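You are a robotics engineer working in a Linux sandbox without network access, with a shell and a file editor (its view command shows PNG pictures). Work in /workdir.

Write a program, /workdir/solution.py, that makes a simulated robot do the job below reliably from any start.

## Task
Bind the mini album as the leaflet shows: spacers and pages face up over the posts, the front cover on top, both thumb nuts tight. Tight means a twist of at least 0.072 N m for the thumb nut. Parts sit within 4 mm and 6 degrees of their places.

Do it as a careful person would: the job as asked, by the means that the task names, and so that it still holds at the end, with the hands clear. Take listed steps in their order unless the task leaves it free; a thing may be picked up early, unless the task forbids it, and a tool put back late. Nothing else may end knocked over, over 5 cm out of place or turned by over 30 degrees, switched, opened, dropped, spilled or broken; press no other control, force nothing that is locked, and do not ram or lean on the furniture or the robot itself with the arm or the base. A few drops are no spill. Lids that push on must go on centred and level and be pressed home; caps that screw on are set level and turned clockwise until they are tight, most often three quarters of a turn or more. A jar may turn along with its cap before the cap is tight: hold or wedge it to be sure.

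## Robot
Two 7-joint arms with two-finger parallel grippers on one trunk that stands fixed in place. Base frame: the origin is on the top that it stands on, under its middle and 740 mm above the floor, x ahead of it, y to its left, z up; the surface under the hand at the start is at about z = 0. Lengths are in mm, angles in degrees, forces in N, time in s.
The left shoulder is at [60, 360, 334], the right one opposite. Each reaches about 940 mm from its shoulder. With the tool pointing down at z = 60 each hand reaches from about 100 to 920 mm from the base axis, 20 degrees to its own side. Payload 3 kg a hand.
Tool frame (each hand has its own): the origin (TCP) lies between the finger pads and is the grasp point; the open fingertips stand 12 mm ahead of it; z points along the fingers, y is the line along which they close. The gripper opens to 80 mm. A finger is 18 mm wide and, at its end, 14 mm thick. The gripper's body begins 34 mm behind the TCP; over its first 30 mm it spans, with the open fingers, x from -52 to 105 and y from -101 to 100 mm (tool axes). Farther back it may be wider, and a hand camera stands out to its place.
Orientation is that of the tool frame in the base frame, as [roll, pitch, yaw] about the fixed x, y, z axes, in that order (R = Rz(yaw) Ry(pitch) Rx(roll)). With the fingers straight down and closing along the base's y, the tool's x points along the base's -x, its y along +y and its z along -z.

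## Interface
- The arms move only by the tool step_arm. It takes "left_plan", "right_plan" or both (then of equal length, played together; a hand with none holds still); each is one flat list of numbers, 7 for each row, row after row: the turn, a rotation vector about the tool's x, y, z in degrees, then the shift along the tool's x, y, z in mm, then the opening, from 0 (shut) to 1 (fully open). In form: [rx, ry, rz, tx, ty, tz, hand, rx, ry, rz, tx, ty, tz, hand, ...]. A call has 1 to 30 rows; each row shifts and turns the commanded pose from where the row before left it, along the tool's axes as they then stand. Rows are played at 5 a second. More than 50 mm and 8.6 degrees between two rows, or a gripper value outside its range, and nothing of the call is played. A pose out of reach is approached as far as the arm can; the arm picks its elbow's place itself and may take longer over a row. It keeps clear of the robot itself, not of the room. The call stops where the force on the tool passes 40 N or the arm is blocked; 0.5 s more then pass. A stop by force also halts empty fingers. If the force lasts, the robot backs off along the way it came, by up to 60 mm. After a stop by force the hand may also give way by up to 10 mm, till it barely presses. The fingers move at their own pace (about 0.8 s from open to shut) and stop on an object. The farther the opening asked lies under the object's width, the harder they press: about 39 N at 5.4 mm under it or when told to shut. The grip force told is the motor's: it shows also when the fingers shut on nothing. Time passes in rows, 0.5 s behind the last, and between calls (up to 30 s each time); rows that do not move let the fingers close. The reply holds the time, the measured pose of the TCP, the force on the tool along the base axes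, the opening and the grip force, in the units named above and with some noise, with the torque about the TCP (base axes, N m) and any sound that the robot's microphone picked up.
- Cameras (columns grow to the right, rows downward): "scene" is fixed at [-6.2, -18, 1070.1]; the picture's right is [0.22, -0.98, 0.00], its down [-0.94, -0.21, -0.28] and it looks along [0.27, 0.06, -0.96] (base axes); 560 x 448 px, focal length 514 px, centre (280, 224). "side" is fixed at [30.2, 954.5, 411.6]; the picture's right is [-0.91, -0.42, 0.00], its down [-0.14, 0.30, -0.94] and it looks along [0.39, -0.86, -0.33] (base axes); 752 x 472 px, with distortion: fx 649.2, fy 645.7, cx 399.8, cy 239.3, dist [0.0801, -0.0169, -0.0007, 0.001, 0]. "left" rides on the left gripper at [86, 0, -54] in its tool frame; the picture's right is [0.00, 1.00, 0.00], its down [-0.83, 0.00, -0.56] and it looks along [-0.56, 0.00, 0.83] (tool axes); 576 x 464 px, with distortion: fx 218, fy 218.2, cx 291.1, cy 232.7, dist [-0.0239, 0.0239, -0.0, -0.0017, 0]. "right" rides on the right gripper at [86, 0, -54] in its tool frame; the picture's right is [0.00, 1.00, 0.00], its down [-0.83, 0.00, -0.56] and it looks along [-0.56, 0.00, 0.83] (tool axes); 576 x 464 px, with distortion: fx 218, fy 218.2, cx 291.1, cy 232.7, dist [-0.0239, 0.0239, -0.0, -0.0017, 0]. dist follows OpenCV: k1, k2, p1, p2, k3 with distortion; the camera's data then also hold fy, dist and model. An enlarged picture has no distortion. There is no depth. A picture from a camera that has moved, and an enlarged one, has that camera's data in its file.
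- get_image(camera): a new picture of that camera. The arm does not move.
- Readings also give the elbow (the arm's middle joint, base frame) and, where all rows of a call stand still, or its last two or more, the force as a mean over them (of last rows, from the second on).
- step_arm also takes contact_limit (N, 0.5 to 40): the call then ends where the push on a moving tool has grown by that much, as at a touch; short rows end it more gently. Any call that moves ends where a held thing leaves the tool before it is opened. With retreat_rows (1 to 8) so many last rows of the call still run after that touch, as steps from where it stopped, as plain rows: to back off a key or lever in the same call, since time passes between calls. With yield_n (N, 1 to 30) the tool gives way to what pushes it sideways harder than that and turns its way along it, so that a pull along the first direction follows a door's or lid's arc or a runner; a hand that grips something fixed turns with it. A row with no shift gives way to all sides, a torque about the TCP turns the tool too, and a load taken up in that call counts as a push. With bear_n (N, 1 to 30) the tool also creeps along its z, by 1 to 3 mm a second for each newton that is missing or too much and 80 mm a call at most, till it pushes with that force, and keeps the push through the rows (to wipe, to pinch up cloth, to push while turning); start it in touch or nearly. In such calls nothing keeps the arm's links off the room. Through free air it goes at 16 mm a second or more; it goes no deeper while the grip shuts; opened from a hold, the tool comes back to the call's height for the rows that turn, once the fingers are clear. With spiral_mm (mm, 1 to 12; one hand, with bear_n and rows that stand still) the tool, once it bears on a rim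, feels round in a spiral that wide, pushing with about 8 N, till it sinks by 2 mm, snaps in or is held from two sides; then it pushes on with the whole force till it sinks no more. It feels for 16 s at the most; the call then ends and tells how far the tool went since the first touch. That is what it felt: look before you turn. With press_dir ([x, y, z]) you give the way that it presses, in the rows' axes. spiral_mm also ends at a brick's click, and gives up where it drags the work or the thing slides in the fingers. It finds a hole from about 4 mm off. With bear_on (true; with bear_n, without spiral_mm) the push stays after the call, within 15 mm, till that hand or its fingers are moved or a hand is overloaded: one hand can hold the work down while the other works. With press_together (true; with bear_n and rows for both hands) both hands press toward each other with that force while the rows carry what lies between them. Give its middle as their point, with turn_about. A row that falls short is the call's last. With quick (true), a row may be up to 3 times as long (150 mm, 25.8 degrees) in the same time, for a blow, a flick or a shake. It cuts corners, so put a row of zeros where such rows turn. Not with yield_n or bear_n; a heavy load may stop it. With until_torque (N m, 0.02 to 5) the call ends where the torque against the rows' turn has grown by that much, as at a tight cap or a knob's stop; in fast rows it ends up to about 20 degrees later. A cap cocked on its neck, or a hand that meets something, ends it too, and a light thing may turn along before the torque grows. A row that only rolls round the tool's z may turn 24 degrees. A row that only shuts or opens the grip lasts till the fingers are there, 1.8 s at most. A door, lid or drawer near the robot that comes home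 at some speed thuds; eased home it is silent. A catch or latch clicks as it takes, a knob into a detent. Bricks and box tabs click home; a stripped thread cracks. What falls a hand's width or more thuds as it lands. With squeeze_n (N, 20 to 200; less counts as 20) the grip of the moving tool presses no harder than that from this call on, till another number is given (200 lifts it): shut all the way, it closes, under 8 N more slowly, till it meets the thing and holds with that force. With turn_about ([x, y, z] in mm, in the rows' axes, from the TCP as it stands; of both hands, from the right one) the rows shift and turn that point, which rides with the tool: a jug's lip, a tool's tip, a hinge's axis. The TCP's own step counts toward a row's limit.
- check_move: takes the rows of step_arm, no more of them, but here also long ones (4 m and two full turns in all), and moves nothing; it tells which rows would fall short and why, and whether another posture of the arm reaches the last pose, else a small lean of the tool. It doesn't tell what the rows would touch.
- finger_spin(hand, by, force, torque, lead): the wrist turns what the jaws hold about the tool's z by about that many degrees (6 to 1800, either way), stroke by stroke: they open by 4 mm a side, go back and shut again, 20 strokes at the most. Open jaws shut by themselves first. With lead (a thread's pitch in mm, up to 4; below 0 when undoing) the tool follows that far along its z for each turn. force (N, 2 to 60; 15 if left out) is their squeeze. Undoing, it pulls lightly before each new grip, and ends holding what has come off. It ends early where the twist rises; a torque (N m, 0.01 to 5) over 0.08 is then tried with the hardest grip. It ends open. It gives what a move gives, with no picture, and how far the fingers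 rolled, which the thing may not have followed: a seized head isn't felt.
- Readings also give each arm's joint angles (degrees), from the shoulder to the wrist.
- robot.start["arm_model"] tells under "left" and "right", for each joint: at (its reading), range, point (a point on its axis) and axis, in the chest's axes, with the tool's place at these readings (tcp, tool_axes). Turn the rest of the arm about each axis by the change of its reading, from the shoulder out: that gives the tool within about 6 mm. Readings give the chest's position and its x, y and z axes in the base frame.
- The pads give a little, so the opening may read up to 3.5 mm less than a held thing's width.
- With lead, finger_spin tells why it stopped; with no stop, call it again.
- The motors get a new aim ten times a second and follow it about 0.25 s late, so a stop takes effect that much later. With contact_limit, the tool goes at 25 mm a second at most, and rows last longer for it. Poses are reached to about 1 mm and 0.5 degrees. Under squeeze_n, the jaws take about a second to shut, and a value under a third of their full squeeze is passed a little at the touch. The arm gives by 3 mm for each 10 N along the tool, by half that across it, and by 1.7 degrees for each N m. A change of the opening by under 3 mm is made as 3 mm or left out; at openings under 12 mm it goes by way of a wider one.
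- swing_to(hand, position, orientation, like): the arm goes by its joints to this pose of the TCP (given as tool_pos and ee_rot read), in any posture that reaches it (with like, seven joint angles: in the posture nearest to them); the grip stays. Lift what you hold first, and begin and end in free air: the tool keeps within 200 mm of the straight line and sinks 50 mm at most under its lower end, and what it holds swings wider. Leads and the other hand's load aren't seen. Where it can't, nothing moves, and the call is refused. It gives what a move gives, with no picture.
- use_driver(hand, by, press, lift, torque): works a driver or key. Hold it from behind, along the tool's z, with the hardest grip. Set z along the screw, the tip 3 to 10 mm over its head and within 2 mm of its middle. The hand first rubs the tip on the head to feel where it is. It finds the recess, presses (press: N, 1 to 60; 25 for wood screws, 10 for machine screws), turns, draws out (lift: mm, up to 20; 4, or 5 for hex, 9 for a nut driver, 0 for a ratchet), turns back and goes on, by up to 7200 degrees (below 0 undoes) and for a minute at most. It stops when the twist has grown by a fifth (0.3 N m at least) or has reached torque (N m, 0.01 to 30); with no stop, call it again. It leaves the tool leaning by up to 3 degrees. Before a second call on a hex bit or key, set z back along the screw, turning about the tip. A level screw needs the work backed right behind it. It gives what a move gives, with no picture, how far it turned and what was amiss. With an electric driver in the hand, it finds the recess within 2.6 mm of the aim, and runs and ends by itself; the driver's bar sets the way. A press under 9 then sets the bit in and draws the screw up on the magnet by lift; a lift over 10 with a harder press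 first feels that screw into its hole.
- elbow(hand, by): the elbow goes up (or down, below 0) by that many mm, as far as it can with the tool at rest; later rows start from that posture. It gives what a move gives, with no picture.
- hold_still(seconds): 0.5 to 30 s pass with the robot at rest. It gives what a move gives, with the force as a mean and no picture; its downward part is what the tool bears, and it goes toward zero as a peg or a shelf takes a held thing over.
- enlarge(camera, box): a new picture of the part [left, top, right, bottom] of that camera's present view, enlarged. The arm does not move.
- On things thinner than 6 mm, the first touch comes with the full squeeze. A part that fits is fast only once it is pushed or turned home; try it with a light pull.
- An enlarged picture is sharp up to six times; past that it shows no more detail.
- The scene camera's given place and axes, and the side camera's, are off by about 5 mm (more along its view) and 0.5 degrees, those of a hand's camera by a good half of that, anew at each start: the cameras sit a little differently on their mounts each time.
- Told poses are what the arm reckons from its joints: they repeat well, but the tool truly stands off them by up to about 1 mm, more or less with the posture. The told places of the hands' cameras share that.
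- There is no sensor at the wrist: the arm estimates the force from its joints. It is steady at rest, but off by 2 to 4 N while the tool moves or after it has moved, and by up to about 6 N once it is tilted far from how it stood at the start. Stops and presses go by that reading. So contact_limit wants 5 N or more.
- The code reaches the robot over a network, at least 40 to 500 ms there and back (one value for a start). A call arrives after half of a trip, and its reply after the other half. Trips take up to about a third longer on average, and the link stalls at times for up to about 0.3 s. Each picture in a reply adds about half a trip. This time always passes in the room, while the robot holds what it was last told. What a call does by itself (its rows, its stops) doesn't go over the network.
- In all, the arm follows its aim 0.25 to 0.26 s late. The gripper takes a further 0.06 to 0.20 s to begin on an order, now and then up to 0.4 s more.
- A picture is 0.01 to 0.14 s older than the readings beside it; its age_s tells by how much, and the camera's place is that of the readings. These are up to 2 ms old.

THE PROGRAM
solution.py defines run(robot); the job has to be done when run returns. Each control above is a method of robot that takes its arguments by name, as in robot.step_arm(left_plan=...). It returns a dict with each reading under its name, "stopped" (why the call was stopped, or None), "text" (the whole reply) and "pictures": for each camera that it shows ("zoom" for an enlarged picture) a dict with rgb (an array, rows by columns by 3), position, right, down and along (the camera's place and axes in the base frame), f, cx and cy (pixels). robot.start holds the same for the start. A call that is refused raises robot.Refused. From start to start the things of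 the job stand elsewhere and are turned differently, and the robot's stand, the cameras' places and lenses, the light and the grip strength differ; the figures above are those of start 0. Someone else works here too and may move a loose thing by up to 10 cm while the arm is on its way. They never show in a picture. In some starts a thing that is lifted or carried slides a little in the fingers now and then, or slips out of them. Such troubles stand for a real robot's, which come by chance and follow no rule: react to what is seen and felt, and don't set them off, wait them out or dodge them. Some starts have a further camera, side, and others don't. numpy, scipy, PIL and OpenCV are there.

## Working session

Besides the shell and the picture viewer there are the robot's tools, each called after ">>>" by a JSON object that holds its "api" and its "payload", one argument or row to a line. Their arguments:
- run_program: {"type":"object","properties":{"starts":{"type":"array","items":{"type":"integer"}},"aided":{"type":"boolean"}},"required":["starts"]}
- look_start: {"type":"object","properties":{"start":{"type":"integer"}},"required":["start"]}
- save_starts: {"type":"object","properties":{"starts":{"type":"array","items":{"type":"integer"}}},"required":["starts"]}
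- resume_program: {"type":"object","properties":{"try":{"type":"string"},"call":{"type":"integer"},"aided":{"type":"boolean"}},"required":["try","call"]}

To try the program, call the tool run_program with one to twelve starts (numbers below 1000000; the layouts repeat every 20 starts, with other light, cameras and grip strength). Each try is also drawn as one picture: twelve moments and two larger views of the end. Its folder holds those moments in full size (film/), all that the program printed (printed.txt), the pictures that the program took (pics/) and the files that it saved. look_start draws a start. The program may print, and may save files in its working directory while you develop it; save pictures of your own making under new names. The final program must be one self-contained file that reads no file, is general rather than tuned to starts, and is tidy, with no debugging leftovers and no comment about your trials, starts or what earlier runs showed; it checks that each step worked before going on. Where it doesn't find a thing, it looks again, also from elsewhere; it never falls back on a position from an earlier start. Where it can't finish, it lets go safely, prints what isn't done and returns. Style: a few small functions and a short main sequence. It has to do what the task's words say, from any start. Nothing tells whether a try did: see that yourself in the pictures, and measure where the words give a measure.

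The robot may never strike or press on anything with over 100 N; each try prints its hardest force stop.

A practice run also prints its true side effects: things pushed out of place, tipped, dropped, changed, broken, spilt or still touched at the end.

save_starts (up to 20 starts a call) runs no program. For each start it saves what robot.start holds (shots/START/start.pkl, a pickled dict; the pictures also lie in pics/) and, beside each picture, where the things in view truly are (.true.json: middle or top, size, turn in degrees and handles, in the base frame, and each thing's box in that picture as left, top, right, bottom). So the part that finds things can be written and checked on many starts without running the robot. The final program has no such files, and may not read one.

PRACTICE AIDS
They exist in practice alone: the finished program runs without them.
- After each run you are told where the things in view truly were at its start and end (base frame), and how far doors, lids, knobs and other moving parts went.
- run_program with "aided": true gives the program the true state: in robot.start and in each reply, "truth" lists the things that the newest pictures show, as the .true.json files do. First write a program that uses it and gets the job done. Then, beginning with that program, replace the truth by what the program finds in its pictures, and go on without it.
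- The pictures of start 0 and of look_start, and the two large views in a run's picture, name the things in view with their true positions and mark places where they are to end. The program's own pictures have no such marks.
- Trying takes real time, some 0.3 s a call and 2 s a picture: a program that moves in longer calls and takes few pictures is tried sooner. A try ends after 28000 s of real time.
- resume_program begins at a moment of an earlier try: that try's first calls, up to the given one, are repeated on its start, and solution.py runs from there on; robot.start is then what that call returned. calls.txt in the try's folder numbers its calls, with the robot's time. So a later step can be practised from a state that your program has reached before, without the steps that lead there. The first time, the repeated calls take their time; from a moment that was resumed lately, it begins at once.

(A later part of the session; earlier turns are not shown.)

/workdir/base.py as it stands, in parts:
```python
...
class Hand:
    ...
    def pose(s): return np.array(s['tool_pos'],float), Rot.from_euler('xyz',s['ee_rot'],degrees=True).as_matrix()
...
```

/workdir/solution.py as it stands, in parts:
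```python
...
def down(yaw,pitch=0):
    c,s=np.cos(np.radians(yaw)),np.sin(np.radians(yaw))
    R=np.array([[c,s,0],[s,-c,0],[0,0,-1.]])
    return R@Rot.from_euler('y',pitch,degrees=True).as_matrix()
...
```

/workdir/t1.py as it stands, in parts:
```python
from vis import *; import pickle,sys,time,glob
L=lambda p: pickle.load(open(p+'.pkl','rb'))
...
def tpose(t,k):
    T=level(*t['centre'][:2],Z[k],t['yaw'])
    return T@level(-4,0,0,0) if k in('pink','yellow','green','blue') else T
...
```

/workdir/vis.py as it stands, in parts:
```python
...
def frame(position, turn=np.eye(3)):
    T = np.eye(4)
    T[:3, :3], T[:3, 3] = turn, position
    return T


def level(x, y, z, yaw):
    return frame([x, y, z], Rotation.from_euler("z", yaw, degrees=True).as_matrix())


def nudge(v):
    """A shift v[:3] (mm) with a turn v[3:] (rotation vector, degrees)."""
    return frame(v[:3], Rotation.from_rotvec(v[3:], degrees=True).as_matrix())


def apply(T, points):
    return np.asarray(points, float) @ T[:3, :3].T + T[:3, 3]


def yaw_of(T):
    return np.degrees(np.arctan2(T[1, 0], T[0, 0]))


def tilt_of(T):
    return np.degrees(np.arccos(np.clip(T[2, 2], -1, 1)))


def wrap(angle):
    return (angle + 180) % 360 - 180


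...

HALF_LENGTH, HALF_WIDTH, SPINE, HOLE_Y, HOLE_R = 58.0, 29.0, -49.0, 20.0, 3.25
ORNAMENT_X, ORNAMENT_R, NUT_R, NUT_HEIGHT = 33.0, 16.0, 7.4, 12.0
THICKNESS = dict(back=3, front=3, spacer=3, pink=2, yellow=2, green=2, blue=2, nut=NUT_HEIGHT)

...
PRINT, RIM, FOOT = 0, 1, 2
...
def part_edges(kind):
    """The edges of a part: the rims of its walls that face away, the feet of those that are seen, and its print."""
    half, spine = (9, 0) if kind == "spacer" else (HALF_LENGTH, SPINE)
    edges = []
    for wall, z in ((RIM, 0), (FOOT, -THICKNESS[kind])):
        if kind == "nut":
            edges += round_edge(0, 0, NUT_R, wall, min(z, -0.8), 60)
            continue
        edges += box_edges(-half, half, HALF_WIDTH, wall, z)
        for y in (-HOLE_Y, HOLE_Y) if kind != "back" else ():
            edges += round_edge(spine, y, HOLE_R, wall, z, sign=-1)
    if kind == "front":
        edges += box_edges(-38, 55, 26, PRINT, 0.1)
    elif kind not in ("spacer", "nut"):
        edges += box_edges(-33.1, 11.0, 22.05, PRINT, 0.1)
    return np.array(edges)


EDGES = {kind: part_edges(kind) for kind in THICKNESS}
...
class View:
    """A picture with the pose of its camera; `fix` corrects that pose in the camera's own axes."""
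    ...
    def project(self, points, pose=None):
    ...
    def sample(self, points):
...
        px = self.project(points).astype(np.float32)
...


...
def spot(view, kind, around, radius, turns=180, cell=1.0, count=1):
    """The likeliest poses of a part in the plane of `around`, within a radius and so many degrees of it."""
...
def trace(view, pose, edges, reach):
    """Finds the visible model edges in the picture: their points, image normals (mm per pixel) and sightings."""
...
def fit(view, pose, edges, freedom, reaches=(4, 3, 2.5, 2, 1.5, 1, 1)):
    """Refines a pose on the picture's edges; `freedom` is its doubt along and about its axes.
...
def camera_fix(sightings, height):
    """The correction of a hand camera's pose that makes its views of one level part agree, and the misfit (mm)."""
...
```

```bash
cd /workdir; sed -i 's/-49.0, 20.0, 3.25/-49.0, 20.0, 3.3/; s/box_edges(-38, 55, 26, PRINT, 0.1)/box_edges(-38, 55.1, 26.15, PRINT, 0.1)/; s/box_edges(-33.1, 11.0, 22.05, PRINT, 0.1)/box_edges(-33.25, 11.12, 22.17, PRINT, 0.1)/' vis.py; cat > t3.py <<'E'
from t1 import *
ims=[]
for d,f in [('006_start2','calR2'),('006_start2','calL1'),('006_start5','calL1'),('006_start3','calL1'),('006_start14','calR2')]:
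    d='runs/'+d; T=L(d+'/T'); t=[t for t in T if 'back' in t['name']][0]
    v=View(L(d+'/'+f)); s,P=spot(v,'back',tpose(t,'back'),15,12)[0]; P,a=fit(v,P,EDGES['back'],[10,10,10,3,3,10])
    for y in (-20,20):
        c=apply(P,[-49,y,-3]); z=P[:3,2]; s=v.pose[:3,3]-c-35*z; n=np.cross(z,s); n/=np.linalg.norm(n)
        u,w=np.meshgrid(np.arange(-5,5,.06),np.arange(42,0,-.06))
        im=np.nan_to_num(v.sample(c+u[...,None]*n+w[...,None]*z)-8).clip(0,255).astype(np.uint8)[:,:,::-1].copy()
        for h in range(0,42,1): cv2.line(im,(0,int((42-h)/.06)),(12 if h%5==0 else 5,int((42-h)/.06)),(0,255,255))
        for x in (-2.5,0,2.5): cv2.line(im,(int((x+5)/.06),0),(int((x+5)/.06),40),(0,255,255)); cv2.line(im,(int((x+5)/.06),300),(int((x+5)/.06),320),(0,255,255))
        cv2.putText(im,'%.0f'%np.degrees(np.arccos(s@z/np.linalg.norm(s))),(100,690),0,.6,(255,255,0)); ims.append(im)
cv2.imwrite('v/a.png',np.hstack(ims))
E
python3 t3.py
```

```text
(no output)
```

View /workdir/v/a.png

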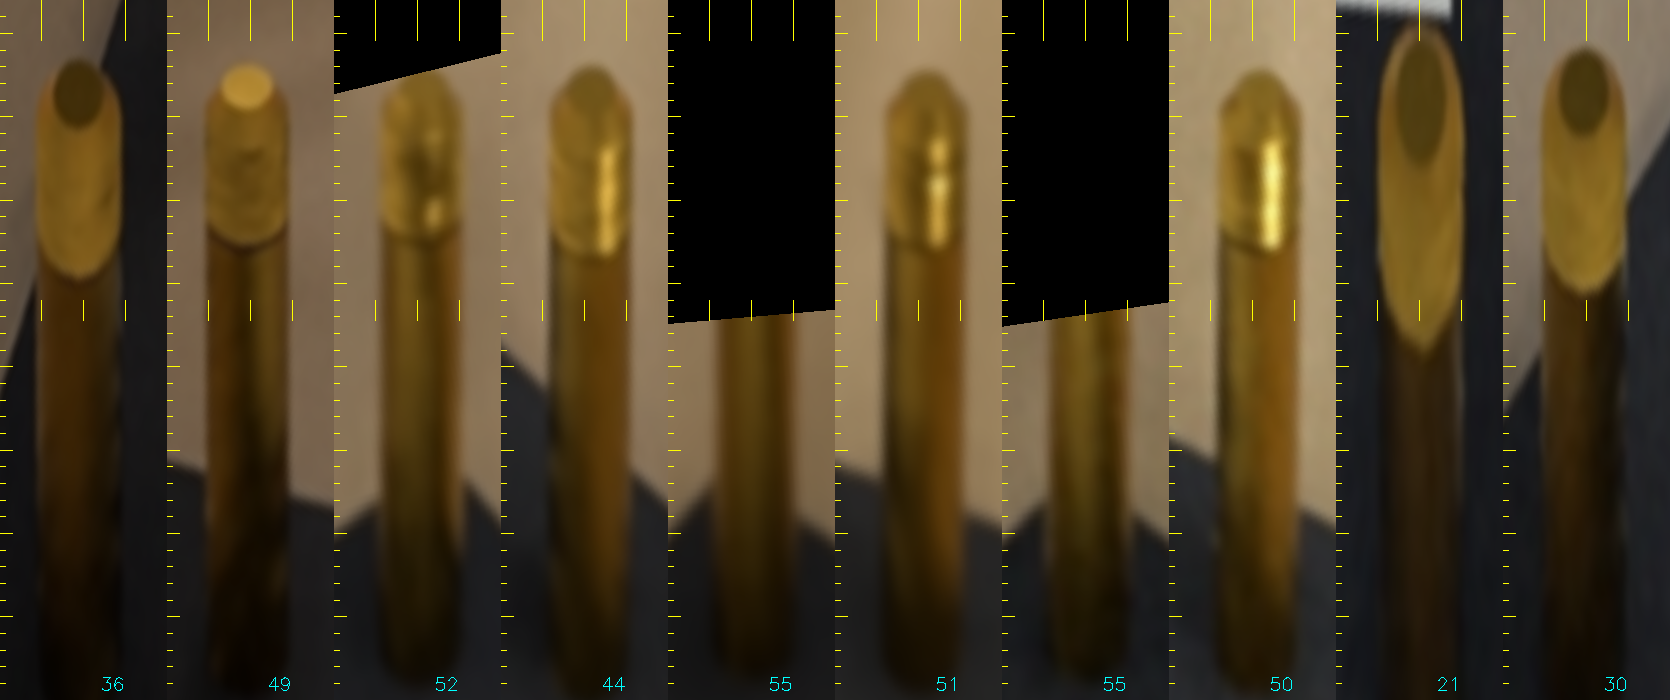

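```bash
cd /workdir; cat >> vis.py <<'E'


def post_edges(view, album, bare_from):
    """The outline of both posts as this view has it, in the album's frame (origin on the table)."""
    eye, edges = apply(np.linalg.inv(album), view.pose[:3, 3]), []
    for y in (-HOLE_Y, HOLE_Y):
        sight = eye - [SPINE, y, POST_TOP]
        away = np.arctan2(-sight[1], -sight[0])
        for a in away + np.linspace(-0.5, 0.5, 13) * np.pi:
            n = np.array([np.cos(a), np.sin(a), 0])
            z, r = max(POST_TIP, key=lambda zr: zr[1] - zr[0] * (n @ sight) / sight[2])
            shaft = np.linspace(max(bare_from + 2, 24), POST_TIP[0][0] - 1, 6) if abs(n @ sight) < 1e-6 else []
            edges += [[*([SPINE, y, h] + r * n), *n, PRINT] for h in (z, *shaft)]
    return np.array(edges)


def locate(view, kind, around, radius, turns=180, lifts=(0,), level_only=False):
    """The pose of a part near `around` (also so many mm above it), or None."""
    freedom = [10, 10, 2, 0.01, 0.01, 0.01] if kind == "nut" else [10, 10, 10, *[0.01 if level_only else 5] * 2, 10]
    best = (0.0, None)
    for lift in lifts:
        score, pose = spot(view, kind, around @ level(0, 0, lift, 0), radius, turns)[0]
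        if score > 0.5:
            pose, agree = fit(view, pose, EDGES[kind], freedom)
            note('   locate', kind, lift, 'score', score, 'agree', agree, pose)  #dev
            best = max(best, (agree, pose), key=lambda b: b[0])
        else: note('   locate', kind, lift, 'score', score)  #dev
        if best[0] > 0.8:
            break
    return best[1] if best[0] > 0.55 else None
E
sed -i 's/^THICKNESS = dict/POST_TOP, POST_TIP = 36.6, ((34.3, 2.5), (36.6, 1.5))  # the tip as (height, radius)\nTHICKNESS = dict/' vis.py
cat > dev.py <<'E'
import time as _t  #dev
_LOG = []  #dev
def note(*a):  #dev
    def f(x):  #dev
        if isinstance(x, np.ndarray) and x.shape == (4, 4): return '[%.1f %.1f %.1f y%.1f t%.1f]' % (*x[:3, 3], yaw_of(x), tilt_of(x))  #dev
        if isinstance(x, (float, np.floating)): return '%.2f' % x  #dev
        if isinstance(x, np.ndarray): return str(np.round(x, 2).tolist())  #dev
        return str(x)  #dev
    if not _LOG: _LOG.append(open('log.txt', 'w'))  #dev
    print(*map(f, a), file=_LOG[0], flush=True)  #dev
E
cat > ctl.py <<'E'


# ---------------------------------------------------------------- moving

TIP = 12.0
CAMERA = frame([86, 0, -54], np.array([[0, -0.827, -0.562], [1, 0, 0], [0, -0.562, 0.827]]))


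def tool(position, heading, pitch=0.0):
    """A downward tool pose, its camera toward `heading` and raised by `pitch`."""
    return level(*position, heading) @ nudge([0, 0, 0, 180, 0, 0]) @ nudge([0, 0, 0, 0, pitch, 0])


def heading_of(T):
    return np.degrees(np.arctan2(T[0, 1], -T[1, 1]))


def raised(T, by):
    return level(0, 0, by, 0) @ T


class Link:
    """The robot and its newest readings."""

    def __init__(self, robot):
        self.robot, self.state = robot, robot.start
        self.n = 0  #dev

    def call(self, control, **arguments):
        reply = getattr(self.robot, control)(**arguments)
        if "left_tool_pos" in reply:
            self.state = reply
        self.n += 1  #dev
        h = 'left' if 'left_plan' in arguments or arguments.get('hand') == 'left' or arguments.get('camera') == 'left' else 'right'  #dev
        extra = [l for l in reply['text'].split('\n') if not l.startswith(('left_', 'right_', 'chest', 'time')) and 'joints allow' not in l and 'of its own' not in l]  #dev
        note('#%d' % self.n, control, h, {k: v for k, v in arguments.items() if k not in ('left_plan', 'right_plan', 'hand', 'camera', 'box', 'like', 'position', 'orientation')} or '', *([reply[h + k] for k in ('_tool_pos', '_force', '_width', '_finger_force')] + [reply[h + '_ft_torque'][2], [round(a) for a in reply[h + '_joint angles']]] if 'time' in reply and control not in ('enlarge', 'get_image') else []), *extra)  #dev
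        if 'truth' in reply and reply['pictures']: self.truth = reply['truth']  #dev
        for p in reply['pictures'].values(): cv2.imwrite('c%03d.jpg' % self.n, p['rgb'][:, :, ::-1], [1, 95]); __import__('pickle').dump({k: v for k, v in p.items() if k != 'rgb'}, open('c%03d.pkl' % self.n, 'wb'))  #dev
        return reply


class Hand:
    def __init__(self, link, name):
        self.link, self.name, self.side = link, name, 1 if name == "left" else -1
        self.aim, self.opening, self.fix = self.pose, min(1.0, self["width"] / 80), np.eye(4)

    def __getitem__(self, reading):
        return self.link.state[self.name + "_" + reading]

    @property
    def pose(self):
        return frame(self["tool_pos"], Rotation.from_euler("xyz", self["ee_rot"], degrees=True).as_matrix())

    def bearing(self, T):
        return np.degrees(np.arctan2(T[1, 3] - 360 * self.side, T[0, 3] - 60))

    def wrist_at(self, T):
        """The last joint's angle in a usual posture at this pose."""
        return wrap(self.side * (heading_of(T) - 180 - self.bearing(T)) + 45) - 45

    def rows(self, goal, step, turn=None):
        """Rows along a straight line, turning the way round that the wrist allows."""
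        start = self.aim
        if turn is None:
            turn = wrap(heading_of(goal) - heading_of(start))
            wrist = self["joint angles"][6] + self.side * (turn - wrap(self.bearing(goal) - self.bearing(start)))
            turn += 360 * self.side * round((self.wrist_at(goal) - wrist) / 360) * (abs(turn) > 20)
        lean = Rotation.from_matrix((level(0, 0, 0, turn) @ start)[:3, :3].T @ goal[:3, :3]).as_rotvec(degrees=True)
        shift = goal[:3, 3] - start[:3, 3]
        count = int(max(1, np.ceil(np.linalg.norm(shift) / step), np.ceil((abs(turn) + np.linalg.norm(lean)) / 8)))
        rows, last = [], start
        for s in np.arange(1, count + 1) / count:
            now = level(0, 0, 0, s * turn) @ start @ nudge([0, 0, 0, *(s * lean)])
            now[:3, 3] = start[:3, 3] + s * shift
            row = np.linalg.inv(last) @ now
            rows.append([*Rotation.from_matrix(row[:3, :3]).as_rotvec(degrees=True), *row[:3, 3], self.opening])
            last = now
        return rows

    def play(self, rows, **options):
        for i in range(0, len(rows), 30):
            plan = {self.name + "_plan": [float(x) for row in rows[i:i + 30] for x in row]}
            if self.link.call("step_arm", **plan, **options)["stopped"]:
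                return False
        return True

    def move(self, goal, step=40.0, width=None, turn=None, **options):
        """Moves the tool in a straight line; tells whether it got there."""
        self.opening = self.opening if width is None else width / 80
        there = self.play(self.rows(goal, step, turn), **options)
        miss = np.linalg.inv(goal) @ self.pose
        there = there and np.linalg.norm(miss[:3, 3]) < 4 and np.trace(miss[:3, :3]) > 2.997
        self.aim = goal if there else self.pose
        if not there: note('   MISSED', self.name, goal[:3, 3], heading_of(goal))  #dev
        return there

    def settle(self, goal, step=10.0):
        """Moves to a pose and takes out what the joints' friction leaves."""
        there = self.move(goal, step)
        for _ in range(3):
            miss = goal[:3, 3] - self.pose[:3, 3]
            if not there or (np.hypot(*miss[:2]) < 0.35 and abs(miss[2]) < 0.6):
                break
            self.move(frame(0.8 * miss) @ self.aim)
        return there

    def grip(self, width, squeeze=25):
        self.opening = width / 80
        self.play([[0] * 6 + [self.opening]], squeeze_n=squeeze)

    def travel(self, goal, height, width=None):
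        """Up to a safe height, across and down."""
        for T in (self.aim, goal):
            over = raised(T, max(0.0, height - T[2, 3]))
            if not np.allclose(over, self.aim, atol=1.0):
                self.move(over, width=width if T is goal else None)
        return np.allclose(goal, self.aim) or self.move(goal, width=width)

    def look(self, pose=None, half=(0, 0), margin=0.0):
        """A picture of the hand's camera, enlarged on a part if one is given."""
        if pose is None:
            return View(self.link.call("get_image", camera=self.name)["pictures"][self.name], self.fix)
        lens = View(self.link.robot.start["pictures"][self.name])
        corners = [[x * (half[0] + margin), y * (half[1] + margin), 0] for x in (-1, 1) for y in (-1, 1)]
        px = lens.project(apply(pose, corners), self.pose @ CAMERA @ self.fix)
        size = np.array(lens.rgb.shape[1::-1])
        low = np.clip(px.min(0), 0, size - 100)
        box = [int(b) for b in (*low, *np.clip(px.max(0), low + 80, size))]
        return View(self.link.call("enlarge", camera=self.name, box=box)["pictures"]["zoom"], self.fix)
E
cat > job.py <<'E'


# ---------------------------------------------------------------- the job

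LAYERS = ("spacer", "pink", "spacer", "yellow", "spacer", "green", "spacer", "blue", "spacer", "front")
REST_Z = dict(back=3, front=17, spacer=17, nut=18, pink=16, yellow=16, green=16, blue=16)
HALF = dict(spacer=(9, 29), nut=(8, 8))
SPACER_PITCH = 35.0


def half_of(kind):
    return HALF.get(kind, (HALF_LENGTH, HALF_WIDTH))


class Job:
    def __init__(self, robot):
        self.link = Link(robot)
        self.left, self.right = Hand(self.link, "left"), Hand(self.link, "right")
        self.places = {}
        self.stack = ["back"]
        self.album = None

    def park(self, hand):
        position = [420, 500, 300] if hand is self.left else [350, -470, 300]
        goal = tool(position, 180)
        if not np.allclose(goal, hand.aim):
            hand.travel(goal, 120)

    def use(self, hand):
        self.park(self.right if hand is self.left else self.left)
        return hand

    def survey(self):
        for hand in (self.left, self.right):
            hand.move(frame([min(0, 420 - hand.aim[0, 3]), 0, max(0, 280 - hand.aim[2, 3])]) @ hand.aim, width=80)
        for hand, y, kinds in ((self.left, 340, ("pink", "green", "blue", "back")), (self.right, -200, ("spacer", "nut", "yellow", "front", "back"))):
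            hand.move(tool([420, y, 230], 180, 34))
            view = hand.look(level(330, y - 30 * hand.side, 10, 0), (190, 290))
            for kind in kinds:
                found = spot(view, kind, level(330, y - 30 * hand.side, REST_Z[kind], 0), 300, cell=1.5, count=dict(spacer=5, nut=2).get(kind, 1))
                note('survey', kind, *[x for f in found for x in f])  #dev
                if kind not in self.places or found[0][0] > self.places[kind][0][0]:
                    self.places[kind] = found
        self.places = {k: [p for s, p in v] for k, v in self.places.items()}
        self.places["spacer"].sort(key=lambda T: -T[1, 3])

    def calibrate(self, hand):
        sightings, back = [], self.places["back"][0]
        for turn, pitch in ((0, 30), (60, 0), (120, 0)):
            hand.travel(tool([*back[:2, 3], 80], 180 - hand.side * turn, pitch), 80)
            view = hand.look(back, half_of("back"), 15)
            back = locate(view, "back", level(*back[:2, 3], 3, yaw_of(back)), 25, 16, (0, -7, 7))
            sightings.append((view, back))
            hand.fix, misfit = camera_fix(sightings, 3)
            back = hand.pose @ np.linalg.inv(hand.pose) @ view.told @ hand.fix @ np.linalg.inv(view.pose) @ back
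        note('fix', hand.name, hand.fix[:3, 3], misfit, back)  #dev
        __import__('pickle').dump(hand.fix, open('fix_%s.pkl' % hand.name, 'wb'))  #dev
        self.places["back"] = [back]
        self.album = level(*back[:2, 3], 0, yaw_of(back))

    def square_album(self, hand):
        goal = level(*self.album[:2, 3], 0, -90)
        options = []
        for heading in (0, 180):
            hold = tool([SPINE, 0, 28], heading)
            start, end = hand.wrist_at(self.album @ hold), hand.wrist_at(goal @ hold)
            options.append((max(abs(start + 45), abs(end + 45)) + 0.2 * abs(start - end), heading))
        hold = tool([SPINE, 0, 28], min(options)[1])
        hand.travel(raised(self.album @ hold, 50), 80, width=66)
        view = hand.look(raised(self.album, 3), half_of("back"), 15)
        back = locate(view, "back", raised(self.album, 3), 25, 16)
        self.album = level(*back[:2, 3], 0, yaw_of(back))
        hand.move(raised(self.album @ hold, 30))
        hand.move(self.album @ hold, 10)
        hand.grip(0)
        hand.move(raised(hand.aim, 3))
        hand.move(raised(goal @ hold, 3), 15)
        hand.move(goal @ hold, 2)
        hand.grip(62)
        hand.move(raised(hand.aim, 45))
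        self.album = goal

    def top_height(self):
        return sum(THICKNESS[k] for k in self.stack)

    def grasp_of(self, kind, part):
        if kind == "spacer":
            heading = min((90, -90), key=lambda h: abs(wrap(yaw_of(part) + h - 180)))
            return tool([0, 0, -3 - 2.5 + 15], heading, SPACER_PITCH)
        return tool([0, 0, -THICKNESS[kind] - 3 + TIP], 180)

    def pick(self, kind):
        hand = self.use(self.right if kind == "spacer" else self.left)
        part = self.places[kind].pop(0)
        grasp = self.grasp_of(kind, part)
        hand.travel(raised(part @ grasp, 40), 90, width=36 if kind == "spacer" else 76)
        view = hand.look(part, half_of(kind), 15)
        part = locate(view, kind, part, 20, 16, level_only=True)
        grasp = self.grasp_of(kind, part)
        hand.move(raised(part @ grasp, 12))
        hand.settle(part @ grasp, 5)
        hand.grip(0)
        held = np.linalg.inv(hand.pose) @ part
        hand.move(raised(hand.aim, 45), 15)
        return hand, held

    def in_hand(self, hand, kind, held):
        view = hand.look(hand.pose @ held, half_of(kind), 10)
        part = locate(view, kind, hand.pose @ held, 10, 12)
        now = None if part is None else np.linalg.inv(hand.pose) @ part
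        if now is not None: note('  in hand change', np.linalg.inv(held) @ now)  #dev
        return now

    def seat_of(self, kind, height):
        return level(SPINE if kind == "spacer" else 0, 0, height + THICKNESS[kind], 0)

    def see_posts(self, hand):
        top = self.stack[-1]
        seat = self.seat_of(top, self.top_height() - THICKNESS[top])
        view = hand.look(self.album @ (seat if top != "spacer" else level(SPINE, 0, 30, 0)), half_of(top), 15)
        part = locate(view, top, self.album @ seat, 15, 12, level_only=True)
        album = part @ np.linalg.inv(seat)
        posts, agree = fit(view, album @ level(SPINE, 0, 0, 0), post_edges(view, album, self.top_height()) - [SPINE, 0, 0, 0, 0, 0, 0], [1, 1, 0.01, 0.01, 0.01, 2], (1.5, 1, 0.7))
        note('  posts', agree, np.linalg.inv(album @ level(SPINE, 0, 0, 0)) @ posts, 'album', album)  #dev
        self.album = posts @ level(-SPINE, 0, 0, 0)

    def thread(self, hand, kind, held):
        if kind == "spacer" and abs(wrap(yaw_of(hand.aim @ held) - yaw_of(self.album))) > 90:
            held = held @ level(0, 0, 0, 180)
        def over(height, back=0.0):
            return self.album @ level(back, 0, 0, 0) @ self.seat_of(kind, height) @ np.linalg.inv(held)
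        hand.travel(over(POST_TOP + 25, -32 if kind == "spacer" else 35), 70)
        self.see_posts(hand)
        hand.move(over(POST_TOP + 4))
        held = self.in_hand(hand, kind, held)
        hand.settle(over(POST_TOP + 2.5))
        hand.move(raised(hand.aim, -7.5), 2)
        self.in_hand(hand, kind, held)
        hand.move(over(self.top_height() + (4 if kind == "spacer" else 2)), 5, contact_limit=8)
        hand.grip(30 if kind == "spacer" else 70)
        hand.move(raised(hand.aim, 55), 20)
        self.stack.append(kind)
        self.see_posts(hand)
E
cat > main.py <<'E'


def run(robot):
    job = Job(robot)
    job.survey()
    job.calibrate(job.use(job.left))
    job.calibrate(job.use(job.right))
    job.square_album(job.right)
    for kind in LAYERS[:7]:
        note('=====', kind)
        job.thread(*(lambda h, held: (h, kind, held))(*job.pick(kind)))
    job.park(job.left); job.park(job.right)
E
cat > build.sh <<'E'
#!/bin/bash
# build.sh [main file]  -> dev solution ;  build.sh final -> stripped
cd /workdir
if [ "$1" = final ]; then cat head.py vis.py ctl.py job.py main.py | grep -v '#dev$' > solution.py
else cat head.py vis.py dev.py ctl.py job.py ${1:-main.py} > solution.py; fi
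python3 -c "import ast;ast.parse(open('solution.py').read())"
E
chmod +x build.sh; touch head.py; ./build.sh; sed -i 's/^from vis import \*;/from vis import *; import vis; vis.note=lambda *a:0;/' t1.py
```

```text
(no output)
```

>>> {"api": "run_program", "payload": {
  "starts": [0]
}}

```text
start 0: the program crashed; ended at 266 s after 178 calls; force stops 0; side effects: none; picture: runs/007_start0/film.png
truly, at the start (base frame, mm): album back cover middle [359.0, 105.0, 18.0], turned 173.0 degrees; spacer strip middle [221.0, -115.0, 16.0], turned -80.0 degrees; pink album page middle [365.0, 336.0, 17.0], turned -85.0 degrees; spacer strip middle [230.0, -164.0, 16.0], turned -80.0 degrees; yellow album page middle [331.0, -160.0, 17.0], turned -80.0 degrees; spacer strip middle [239.0, -213.0, 16.0], turned -80.0 degrees; green album page middle [457.0, 420.0, 17.0], turned -85.0 degrees; spacer strip middle [247.0, -262.0, 16.0], turned -80.0 degrees; blue album page middle [261.0, 372.0, 17.0], turned -85.0 degrees; spacer strip middle [256.0, -312.0, 16.0], turned -80.0 degrees; album front cover middle [432.0, -159.0, 16.0], turned -80.0 degrees; thumb nut middle [353.0, -284.0, 12.0], turned 100.0 degrees; thumb nut middle [412.0, -274.0, 12.0], turned 100.0 degrees; mini album leaflet middle [650.0, 108.0, 133.0], turned -90.0 degrees; mini album parts board middle [339.0, -206.0, 7.0], turned -80.0 degrees; mini album parts board middle [360.0, 385.0, 7.0], turned -85.0 degrees
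truly, at the end (base frame, mm): album back cover middle [360.0, 106.0, 18.0], turned -88.0 degrees; spacer strip middle [359.0, 155.0, 4.0], turned -88.0 degrees; pink album page middle [360.0, 102.0, 8.0], turned -88.0 degrees; spacer strip middle [358.0, 155.0, 9.0], turned -88.0 degrees; yellow album page middle [360.0, 102.0, 13.0], turned -88.0 degrees; spacer strip middle [359.0, 155.0, 14.0], turned -89.0 degrees; green album page middle [360.0, 102.0, 18.0], turned -89.0 degrees; spacer strip middle [247.0, -262.0, 16.0], turned -80.0 degrees; blue album page middle [261.0, 372.0, 17.0], turned -85.0 degrees; spacer strip middle [256.0, -312.0, 16.0], turned -80.0 degrees; album front cover middle [432.0, -159.0, 16.0], turned -80.0 degrees; thumb nut middle [353.0, -284.0, 12.0], turned 100.0 degrees; thumb nut middle [412.0, -274.0, 12.0], turned 100.0 degrees; mini album leaflet middle [650.0, 108.0, 133.0], turned -90.0 degrees; mini album parts board middle [360.0, 385.0, 7.0], turned -85.0 degrees; mini album parts board middle [339.0, -206.0, 7.0], turned -80.0 degrees
Traceback (most recent call last):
  File "solution.py", line 582, in run
    job.thread(*(lambda h, held: (h, kind, held))(*job.pick(kind)))
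    ~~~~~~~~~~^^^^^^^^^^^^^^^^^^^^^^^^^^^^^^^^^^^^^^^^^^^^^^^^^^^^^
  File "solution.py", line 571, in thread
    self.see_posts(hand)
    ~~~~~~~~~~~~~~^^^^^^
  File "solution.py", line 550, in see_posts
    album = part @ np.linalg.inv(seat)
            ~~~~~^~~~~~~~~~~~~~~~~~~~~
ValueError: matmul: Input operand 0 does not have enough dimensions (has 0, gufunc core with signature (n?,k),(k,m?)->(n?,m?) requires 1)
```

```bash
cd /workdir && ls && cat build.sh && cat vis.py
```

```text
base.py
build.sh
col.py
ctl.py
dev.py
head.py
job.py
main.py
mont.py
pics
runs
shots
solution.py
start0
t1.py
t2.py
t3.py
tr.py
v
vis.py
vt.py
#!/bin/bash
# build.sh [main file]  -> dev solution ;  build.sh final -> stripped
cd /workdir
if [ "$1" = final ]; then cat head.py vis.py ctl.py job.py main.py | grep -v '#dev$' > solution.py
else cat head.py vis.py dev.py ctl.py job.py ${1:-main.py} > solution.py; fi
python3 -c "import ast;ast.parse(open('solution.py').read())"
import cv2
import numpy as np
from scipy.ndimage import gaussian_filter1d
from scipy.optimize import least_squares
from scipy.spatial.transform import Rotation

# ---------------------------------------------------------------- geometry

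def frame(position, turn=np.eye(3)):
    T = np.eye(4)
    T[:3, :3], T[:3, 3] = turn, position
    return T


def level(x, y, z, yaw):
    return frame([x, y, z], Rotation.from_euler("z", yaw, degrees=True).as_matrix())


def nudge(v):
    """A shift v[:3] (mm) with a turn v[3:] (rotation vector, degrees)."""
    return frame(v[:3], Rotation.from_rotvec(v[3:], degrees=True).as_matrix())


def apply(T, points):
    return np.asarray(points, float) @ T[:3, :3].T + T[:3, 3]


def yaw_of(T):
    return np.degrees(np.arctan2(T[1, 0], T[0, 0]))


def tilt_of(T):
    return np.degrees(np.arccos(np.clip(T[2, 2], -1, 1)))


def wrap(angle):
    return (angle + 180) % 360 - 180


def apart(A, B):
    return float(np.hypot(*(A[:2, 3] - B[:2, 3])))


# ---------------------------------------------------------------- the parts
# A part's frame lies in the middle of its upper face, x pointing from the holes to the free end.

HALF_LENGTH, HALF_WIDTH, SPINE, HOLE_Y, HOLE_R = 58.0, 29.0, -49.0, 20.0, 3.3
ORNAMENT_X, ORNAMENT_R, NUT_R, NUT_HEIGHT = 33.0, 16.0, 7.4, 12.0
POST_TOP, POST_TIP = 36.6, ((34.3, 2.5), (36.6, 1.5))  # the tip as (height, radius)
THICKNESS = dict(back=3, front=3, spacer=3, pink=2, yellow=2, green=2, blue=2, nut=NUT_HEIGHT)

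# log(R/G), log(B/G), log brightness, each with its tolerance
COLOURS = dict(
    white=((0.03, -0.04, 5.35), (0.2, 0.22, 0.55)), black=((0.0, 0.05, 3.7), (0.25, 0.3, 0.55)),
    pink=((0.42, 0.14, 5.1), (0.18, 0.22, 0.6)), yellow=((0.18, -1.2, 4.85), (0.2, 0.4, 0.6)),
    green=((-0.55, -0.42, 4.4), (0.25, 0.27, 0.7)), blue=((-0.42, 0.65, 4.3), (0.27, 0.35, 0.7)),
    red=((1.3, 0.28, 4.2), (0.45, 0.3, 0.7)), tan=((0.22, -0.45, 4.95), (0.15, 0.25, 0.6)),
    brass=((0.26, -1.15, 4.3), (0.22, 0.42, 0.7)))


def box(x0, x1, y0, y1):
    return lambda x, y: (x >= x0) & (x <= x1) & (y >= y0) & (y <= y1)


def ring(cx, cy, r0, r1):
    return lambda x, y: abs(np.hypot(x - cx, y - cy) - (r0 + r1) / 2) <= (r1 - r0) / 2


def page_patches(body, ornament):
    return [(body, box(-44, -36, -26, 26)), (body, box(-56, -44, -14, 14)), ("white", box(-31, 9, -20, 20)),
            (body, lambda x, y: (abs(x) < 56) & (abs(abs(y) - 25.5) < 2)), (body, box(52, 56, -26, 26)),
            (ornament, ring(ORNAMENT_X, 0, -1, 8))]


# What each part looks like from above: (appearance, patch of its face).
PATCHES = dict(
    back=page_patches("black", "red"), pink=page_patches("pink", "red"), yellow=page_patches("yellow", "blue"),
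    green=page_patches("green", "white"), blue=page_patches("blue", "yellow"),
    front=[("red", box(-45, -40, -27, 27)), ("red", box(-56, -45, -14, 14)), ("white", box(-13, 30, -9, 9)),
           ("edge", lambda x, y: (abs(x - 8) < 44) & (abs(abs(y) - 20) < 6)), ("edge", box(37, 54, -25, 25)),
           ("edge", box(-37, -30, -25, 25))],
    spacer=[("tan", box(-7, 7, -27, 27)), ("plain", box(-6, 6, -14, 14)), ("edge", box(-10, -8, -26, 26)),
            ("edge", box(8, 10, -26, 26)), ("edge", lambda x, y: (abs(x) < 7) & (abs(abs(y) - 29) < 1.1)),
            ("edge", lambda x, y: ring(0, HOLE_Y, 2, 4)(x, abs(y)))],
    nut=[("brass", ring(0, 0, -1, 6)), ("brass", ring(0, 0, 4, 7))]
    + [("other", lambda x, y, a=a: ring(0, 0, 17, 22)(x, y) & (x * np.cos(a) + y * np.sin(a) > 12))
       for a in np.arange(4) * np.pi / 2])

PRINT, RIM, FOOT = 0, 1, 2


def line_edge(a, b, kind, z=0.0, gap=1.5):
    """Rows of point, outward normal and kind along an edge that runs anticlockwise round its face."""
    a, b = np.array(a, float), np.array(b, float)
    length = np.linalg.norm(b - a)
    d = (b - a) / length
    return [[*(a + d * s), z, d[1], -d[0], 0, kind] for s in np.linspace(gap, length - gap, int(length / 2))]


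def box_edges(x0, x1, y, kind, z=0.0):
    corners = [(x0, -y), (x1, -y), (x1, y), (x0, y)]
    return [e for i in range(4) for e in line_edge(corners[i - 1], corners[i], kind, z)]


def round_edge(cx, cy, r, kind, z=0.0, count=24, sign=1):
    return [[cx + r * np.cos(a), cy + r * np.sin(a), z, sign * np.cos(a), sign * np.sin(a), 0, kind]
            for a in np.arange(count) * 2 * np.pi / count]


def part_edges(kind):
    """The edges of a part: the rims of its walls that face away, the feet of those that are seen, and its print."""
    half, spine = (9, 0) if kind == "spacer" else (HALF_LENGTH, SPINE)
    edges = []
    for wall, z in ((RIM, 0), (FOOT, -THICKNESS[kind])):
        if kind == "nut":
            edges += round_edge(0, 0, NUT_R, wall, min(z, -0.8), 60)
            continue
        edges += box_edges(-half, half, HALF_WIDTH, wall, z)
        for y in (-HOLE_Y, HOLE_Y) if kind != "back" else ():
            edges += round_edge(spine, y, HOLE_R, wall, z, sign=-1)
    if kind == "front":
        edges += box_edges(-38, 55.1, 26.15, PRINT, 0.1)
    elif kind not in ("spacer", "nut"):
        edges += box_edges(-33.25, 11.12, 22.17, PRINT, 0.1)
    return np.array(edges)


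EDGES = {kind: part_edges(kind) for kind in THICKNESS}


# ---------------------------------------------------------------- seeing

class View:
    """A picture with the pose of its camera; `fix` corrects that pose in the camera's own axes."""

    def __init__(self, picture, fix=np.eye(4)):
        self.picture = picture
        self.told = frame(picture["position"], np.column_stack([picture[k] for k in ("right", "down", "along")]))
        self.pose = self.told @ fix
        self.rgb = cv2.GaussianBlur(picture["rgb"].astype(np.float32) + 8, (0, 0), 0.9)

    def project(self, points, pose=None):
        pose = self.pose if pose is None else pose
        p, c = (points - pose[:3, 3]) @ pose[:3, :3], self.picture
        x, y = np.moveaxis(p[..., :2] / np.maximum(p[..., 2:], 1), -1, 0)
        k1, k2, p1, p2, k3 = c.get("dist", [0] * 5)
        r = np.minimum(x * x + y * y, 4)
        g = 1 + r * (k1 + r * (k2 + r * k3))
        x, y = x * g + 2 * p1 * x * y + p2 * (r + 2 * x * x), y * g + p1 * (r + 2 * y * y) + 2 * p2 * x * y
        return np.stack([c["cx"] + c["f"] * x - 0.5, c["cy"] + c.get("fy", c["f"]) * y - 0.5], -1)

    def sample(self, points):
        """The colours at a grid of points, NaN outside the picture."""
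        px = self.project(points).astype(np.float32)
        return cv2.remap(self.rgb, px[..., 0], px[..., 1], cv2.INTER_CUBIC, borderValue=(np.nan,) * 3)


def likeness(log, colour):
    mean, spread = COLOURS[colour]
    tone = np.stack([log[..., 0] - log[..., 1], log[..., 2] - log[..., 1], log.mean(-1)], -1)
    return np.nan_to_num(1 / (1 + (((tone - mean) / spread) ** 2).sum(-1) ** 2 / 4)).astype(np.float32)


def appearance(log, name):
    if name == "other":
        return 1 - likeness(log, "brass")
    if name in ("edge", "plain"):
        slope = np.sqrt(sum((g ** 2).sum(-1) for g in np.gradient(log, axis=(0, 1))))
        edge = np.nan_to_num(np.clip(slope / 0.12 - 0.25, 0, 1)).astype(np.float32)
        return edge if name == "edge" else 1 - edge
    return likeness(log, name)


def spot(view, kind, around, radius, turns=180, cell=1.0, count=1):
    """The likeliest poses of a part in the plane of `around`, within a radius and so many degrees of it."""
    half = int((dict(nut=23, spacer=32).get(kind, 65)) / cell)
    n = int(radius / cell) + half
    x, y = np.meshgrid(*[np.arange(-n, n + 1) * cell] * 2)
    log = np.log(view.sample(apply(around, np.stack([x, y, 0 * x], -1))).clip(1))
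    maps = {name: appearance(log, name) for name, _ in PATCHES[kind]}
    kx, ky = (g[n - half:n + half + 1, n - half:n + half + 1] for g in (x, y))
    turns = min(turns, dict(nut=0, spacer=90).get(kind, 180))
    best, best_turn = np.zeros_like(x), np.zeros_like(x)
    for turn in np.arange(-(turns // 4), turns // 4 + 1) * 4.0:
        c, s = np.cos(np.radians(turn)), np.sin(np.radians(turn))
        score = np.ones_like(x)
        for name, patch in PATCHES[kind]:
            mask = patch(c * kx + s * ky, c * ky - s * kx).astype(np.float32)
            score *= cv2.filter2D(maps[name], -1, mask / mask.sum()).clip(1e-3)
        best_turn[score > best] = turn
        best = np.maximum(best, score)
    best = best ** (1 / len(PATCHES[kind])) * (np.hypot(x, y) <= radius)
    found = []
    for _ in range(count):
        i = np.unravel_index(best.argmax(), best.shape)
        found.append((float(best[i]), around @ level(x[i], y[i], 0, best_turn[i])))
        best[np.hypot(x - x[i], y - y[i]) < 0.6 * half * cell] = 0
    return found


def trace(view, pose, edges, reach):
    """Finds the visible model edges in the picture: their points, image normals (mm per pixel) and sightings."""
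    points, normals = apply(pose, edges[:, :3]), edges[:, 3:6] @ pose[:3, :3].T
    sight = view.pose[:3, 3] - points
    facing = (sight * normals).sum(1) / np.linalg.norm(sight, axis=1)
    shown = np.choose(edges[:, 6].astype(int), [True, facing < 0.08, facing > 0.08])
    edges, points, normals = edges[shown], points[shown], normals[shown]
    steps = np.linspace(-reach, reach, 41)
    colours = view.sample(points[:, None] + steps[:, None] * normals[:, None])
    slope = np.linalg.norm(np.gradient(colours, steps, axis=1), axis=-1) / colours.mean((1, 2))[:, None]
    slope = gaussian_filter1d(np.nan_to_num(slope), 1.5, axis=1)
    peaks = (slope[:, 1:-1] >= slope[:, :-2]) & (slope[:, 1:-1] >= slope[:, 2:])
    i = (peaks * (slope * np.exp(-0.5 * (steps / reach) ** 2))[:, 1:-1]).argmax(1) + 1
    a, b, c = (slope[np.arange(len(i)), i + k] for k in (-1, 0, 1))
    offset = steps[i] + np.clip((c - a) / (2 * np.maximum(2 * b - a - c, 1e-6)), -1, 1) * reach / 20
    at = view.project(points)
    along = view.project(points + np.cross(pose[:3, 2], normals)) - at
    across = along[:, ::-1] * [1, -1]
    across /= ((view.project(points + normals) - at) * across).sum(1, keepdims=True)
    strength = np.clip(b / 0.25, 0, 1) * (b >= a) * (b >= c)
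    inside = np.isfinite(colours).all((1, 2))
    return edges[inside, :3], across[inside], view.project(points + offset[:, None] * normals)[inside], strength[inside]


def fit(view, pose, edges, freedom, reaches=(4, 3, 2.5, 2, 1.5, 1, 1)):
    """Refines a pose on the picture's edges; `freedom` is its doubt along and about its axes.
    Returns the pose and the share of the edges that agree with it."""
    v, agree = np.zeros(6), 0.0
    for reach in reaches:
        points, across, seen, strength = trace(view, pose @ nudge(v), edges, reach)
        if len(points) < 0.25 * len(edges):
            return pose, 0.0

        def misses(u):
            return ((view.project(apply(pose @ nudge(u), points)) - seen) * across).sum(1)

        slopes = np.column_stack([(misses(v + 0.01 * e) - misses(v)) / 0.01 for e in np.eye(6)])
        prior = np.diag((0.3 * reach ** 2 / np.array(freedom)) ** 2)
        for scale in reach * np.array([0.8, 0.4, 0.25, 0.2]):
            miss = misses(v)
            weighted = slopes.T * strength / (1 + (miss / scale) ** 2) ** 2
            v = v - np.linalg.solve(weighted @ slopes + prior, weighted @ miss + prior @ v)
        agree = float(np.mean((abs(misses(v)) < 0.35) * (strength > 0.4)))
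    return pose @ nudge(v), agree


def camera_fix(sightings, height):
    """The correction of a hand camera's pose that makes its views of one level part agree, and the misfit (mm)."""
    corners = [[x, y, 0] for x in (-HALF_LENGTH, HALF_LENGTH) for y in (-HALF_WIDTH, HALF_WIDTH)]
    first = sightings[0][1]

    def misses(v):
        points = apply(level(v[6], v[7], height + v[9], v[8]), corners)
        out = [(view.project(points, view.told @ nudge(v[:6])) - view.project(apply(pose, corners))).ravel()
               * np.linalg.norm(pose[:3, 3] - view.pose[:3, 3]) / view.picture["f"] for view, pose in sightings]
        return np.concatenate(out + [v[:3] * 0.05, v[3:6] * 0.5, [v[9] * 0.3]])

    result = least_squares(misses, np.r_[np.zeros(6), first[:2, 3], yaw_of(first), 0])
    return nudge(result.x[:6]), float(np.abs(result.fun[:-7]).max())


def post_edges(view, album, bare_from):
    """The outline of both posts as this view has it, in the album's frame (origin on the table)."""
    eye, edges = apply(np.linalg.inv(album), view.pose[:3, 3]), []
    for y in (-HOLE_Y, HOLE_Y):
        sight = eye - [SPINE, y, POST_TOP]
        away = np.arctan2(-sight[1], -sight[0])
        for a in away + np.linspace(-0.5, 0.5, 13) * np.pi:
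            n = np.array([np.cos(a), np.sin(a), 0])
            z, r = max(POST_TIP, key=lambda zr: zr[1] - zr[0] * (n @ sight) / sight[2])
            shaft = np.linspace(max(bare_from + 2, 24), POST_TIP[0][0] - 1, 6) if abs(n @ sight) < 1e-6 else []
            edges += [[*([SPINE, y, h] + r * n), *n, PRINT] for h in (z, *shaft)]
    return np.array(edges)


def locate(view, kind, around, radius, turns=180, lifts=(0,), level_only=False):
    """The pose of a part near `around` (also so many mm above it), or None."""
    freedom = [10, 10, 2, 0.01, 0.01, 0.01] if kind == "nut" else [10, 10, 10, *[0.01 if level_only else 5] * 2, 10]
    best = (0.0, None)
    for lift in lifts:
        score, pose = spot(view, kind, around @ level(0, 0, lift, 0), radius, turns)[0]
        if score > 0.5:
            pose, agree = fit(view, pose, EDGES[kind], freedom)
            note('   locate', kind, lift, 'score', score, 'agree', agree, pose)  #dev
            best = max(best, (agree, pose), key=lambda b: b[0])
        else: note('   locate', kind, lift, 'score', score)  #dev
        if best[0] > 0.8:
            break
    return best[1] if best[0] > 0.55 else None
```

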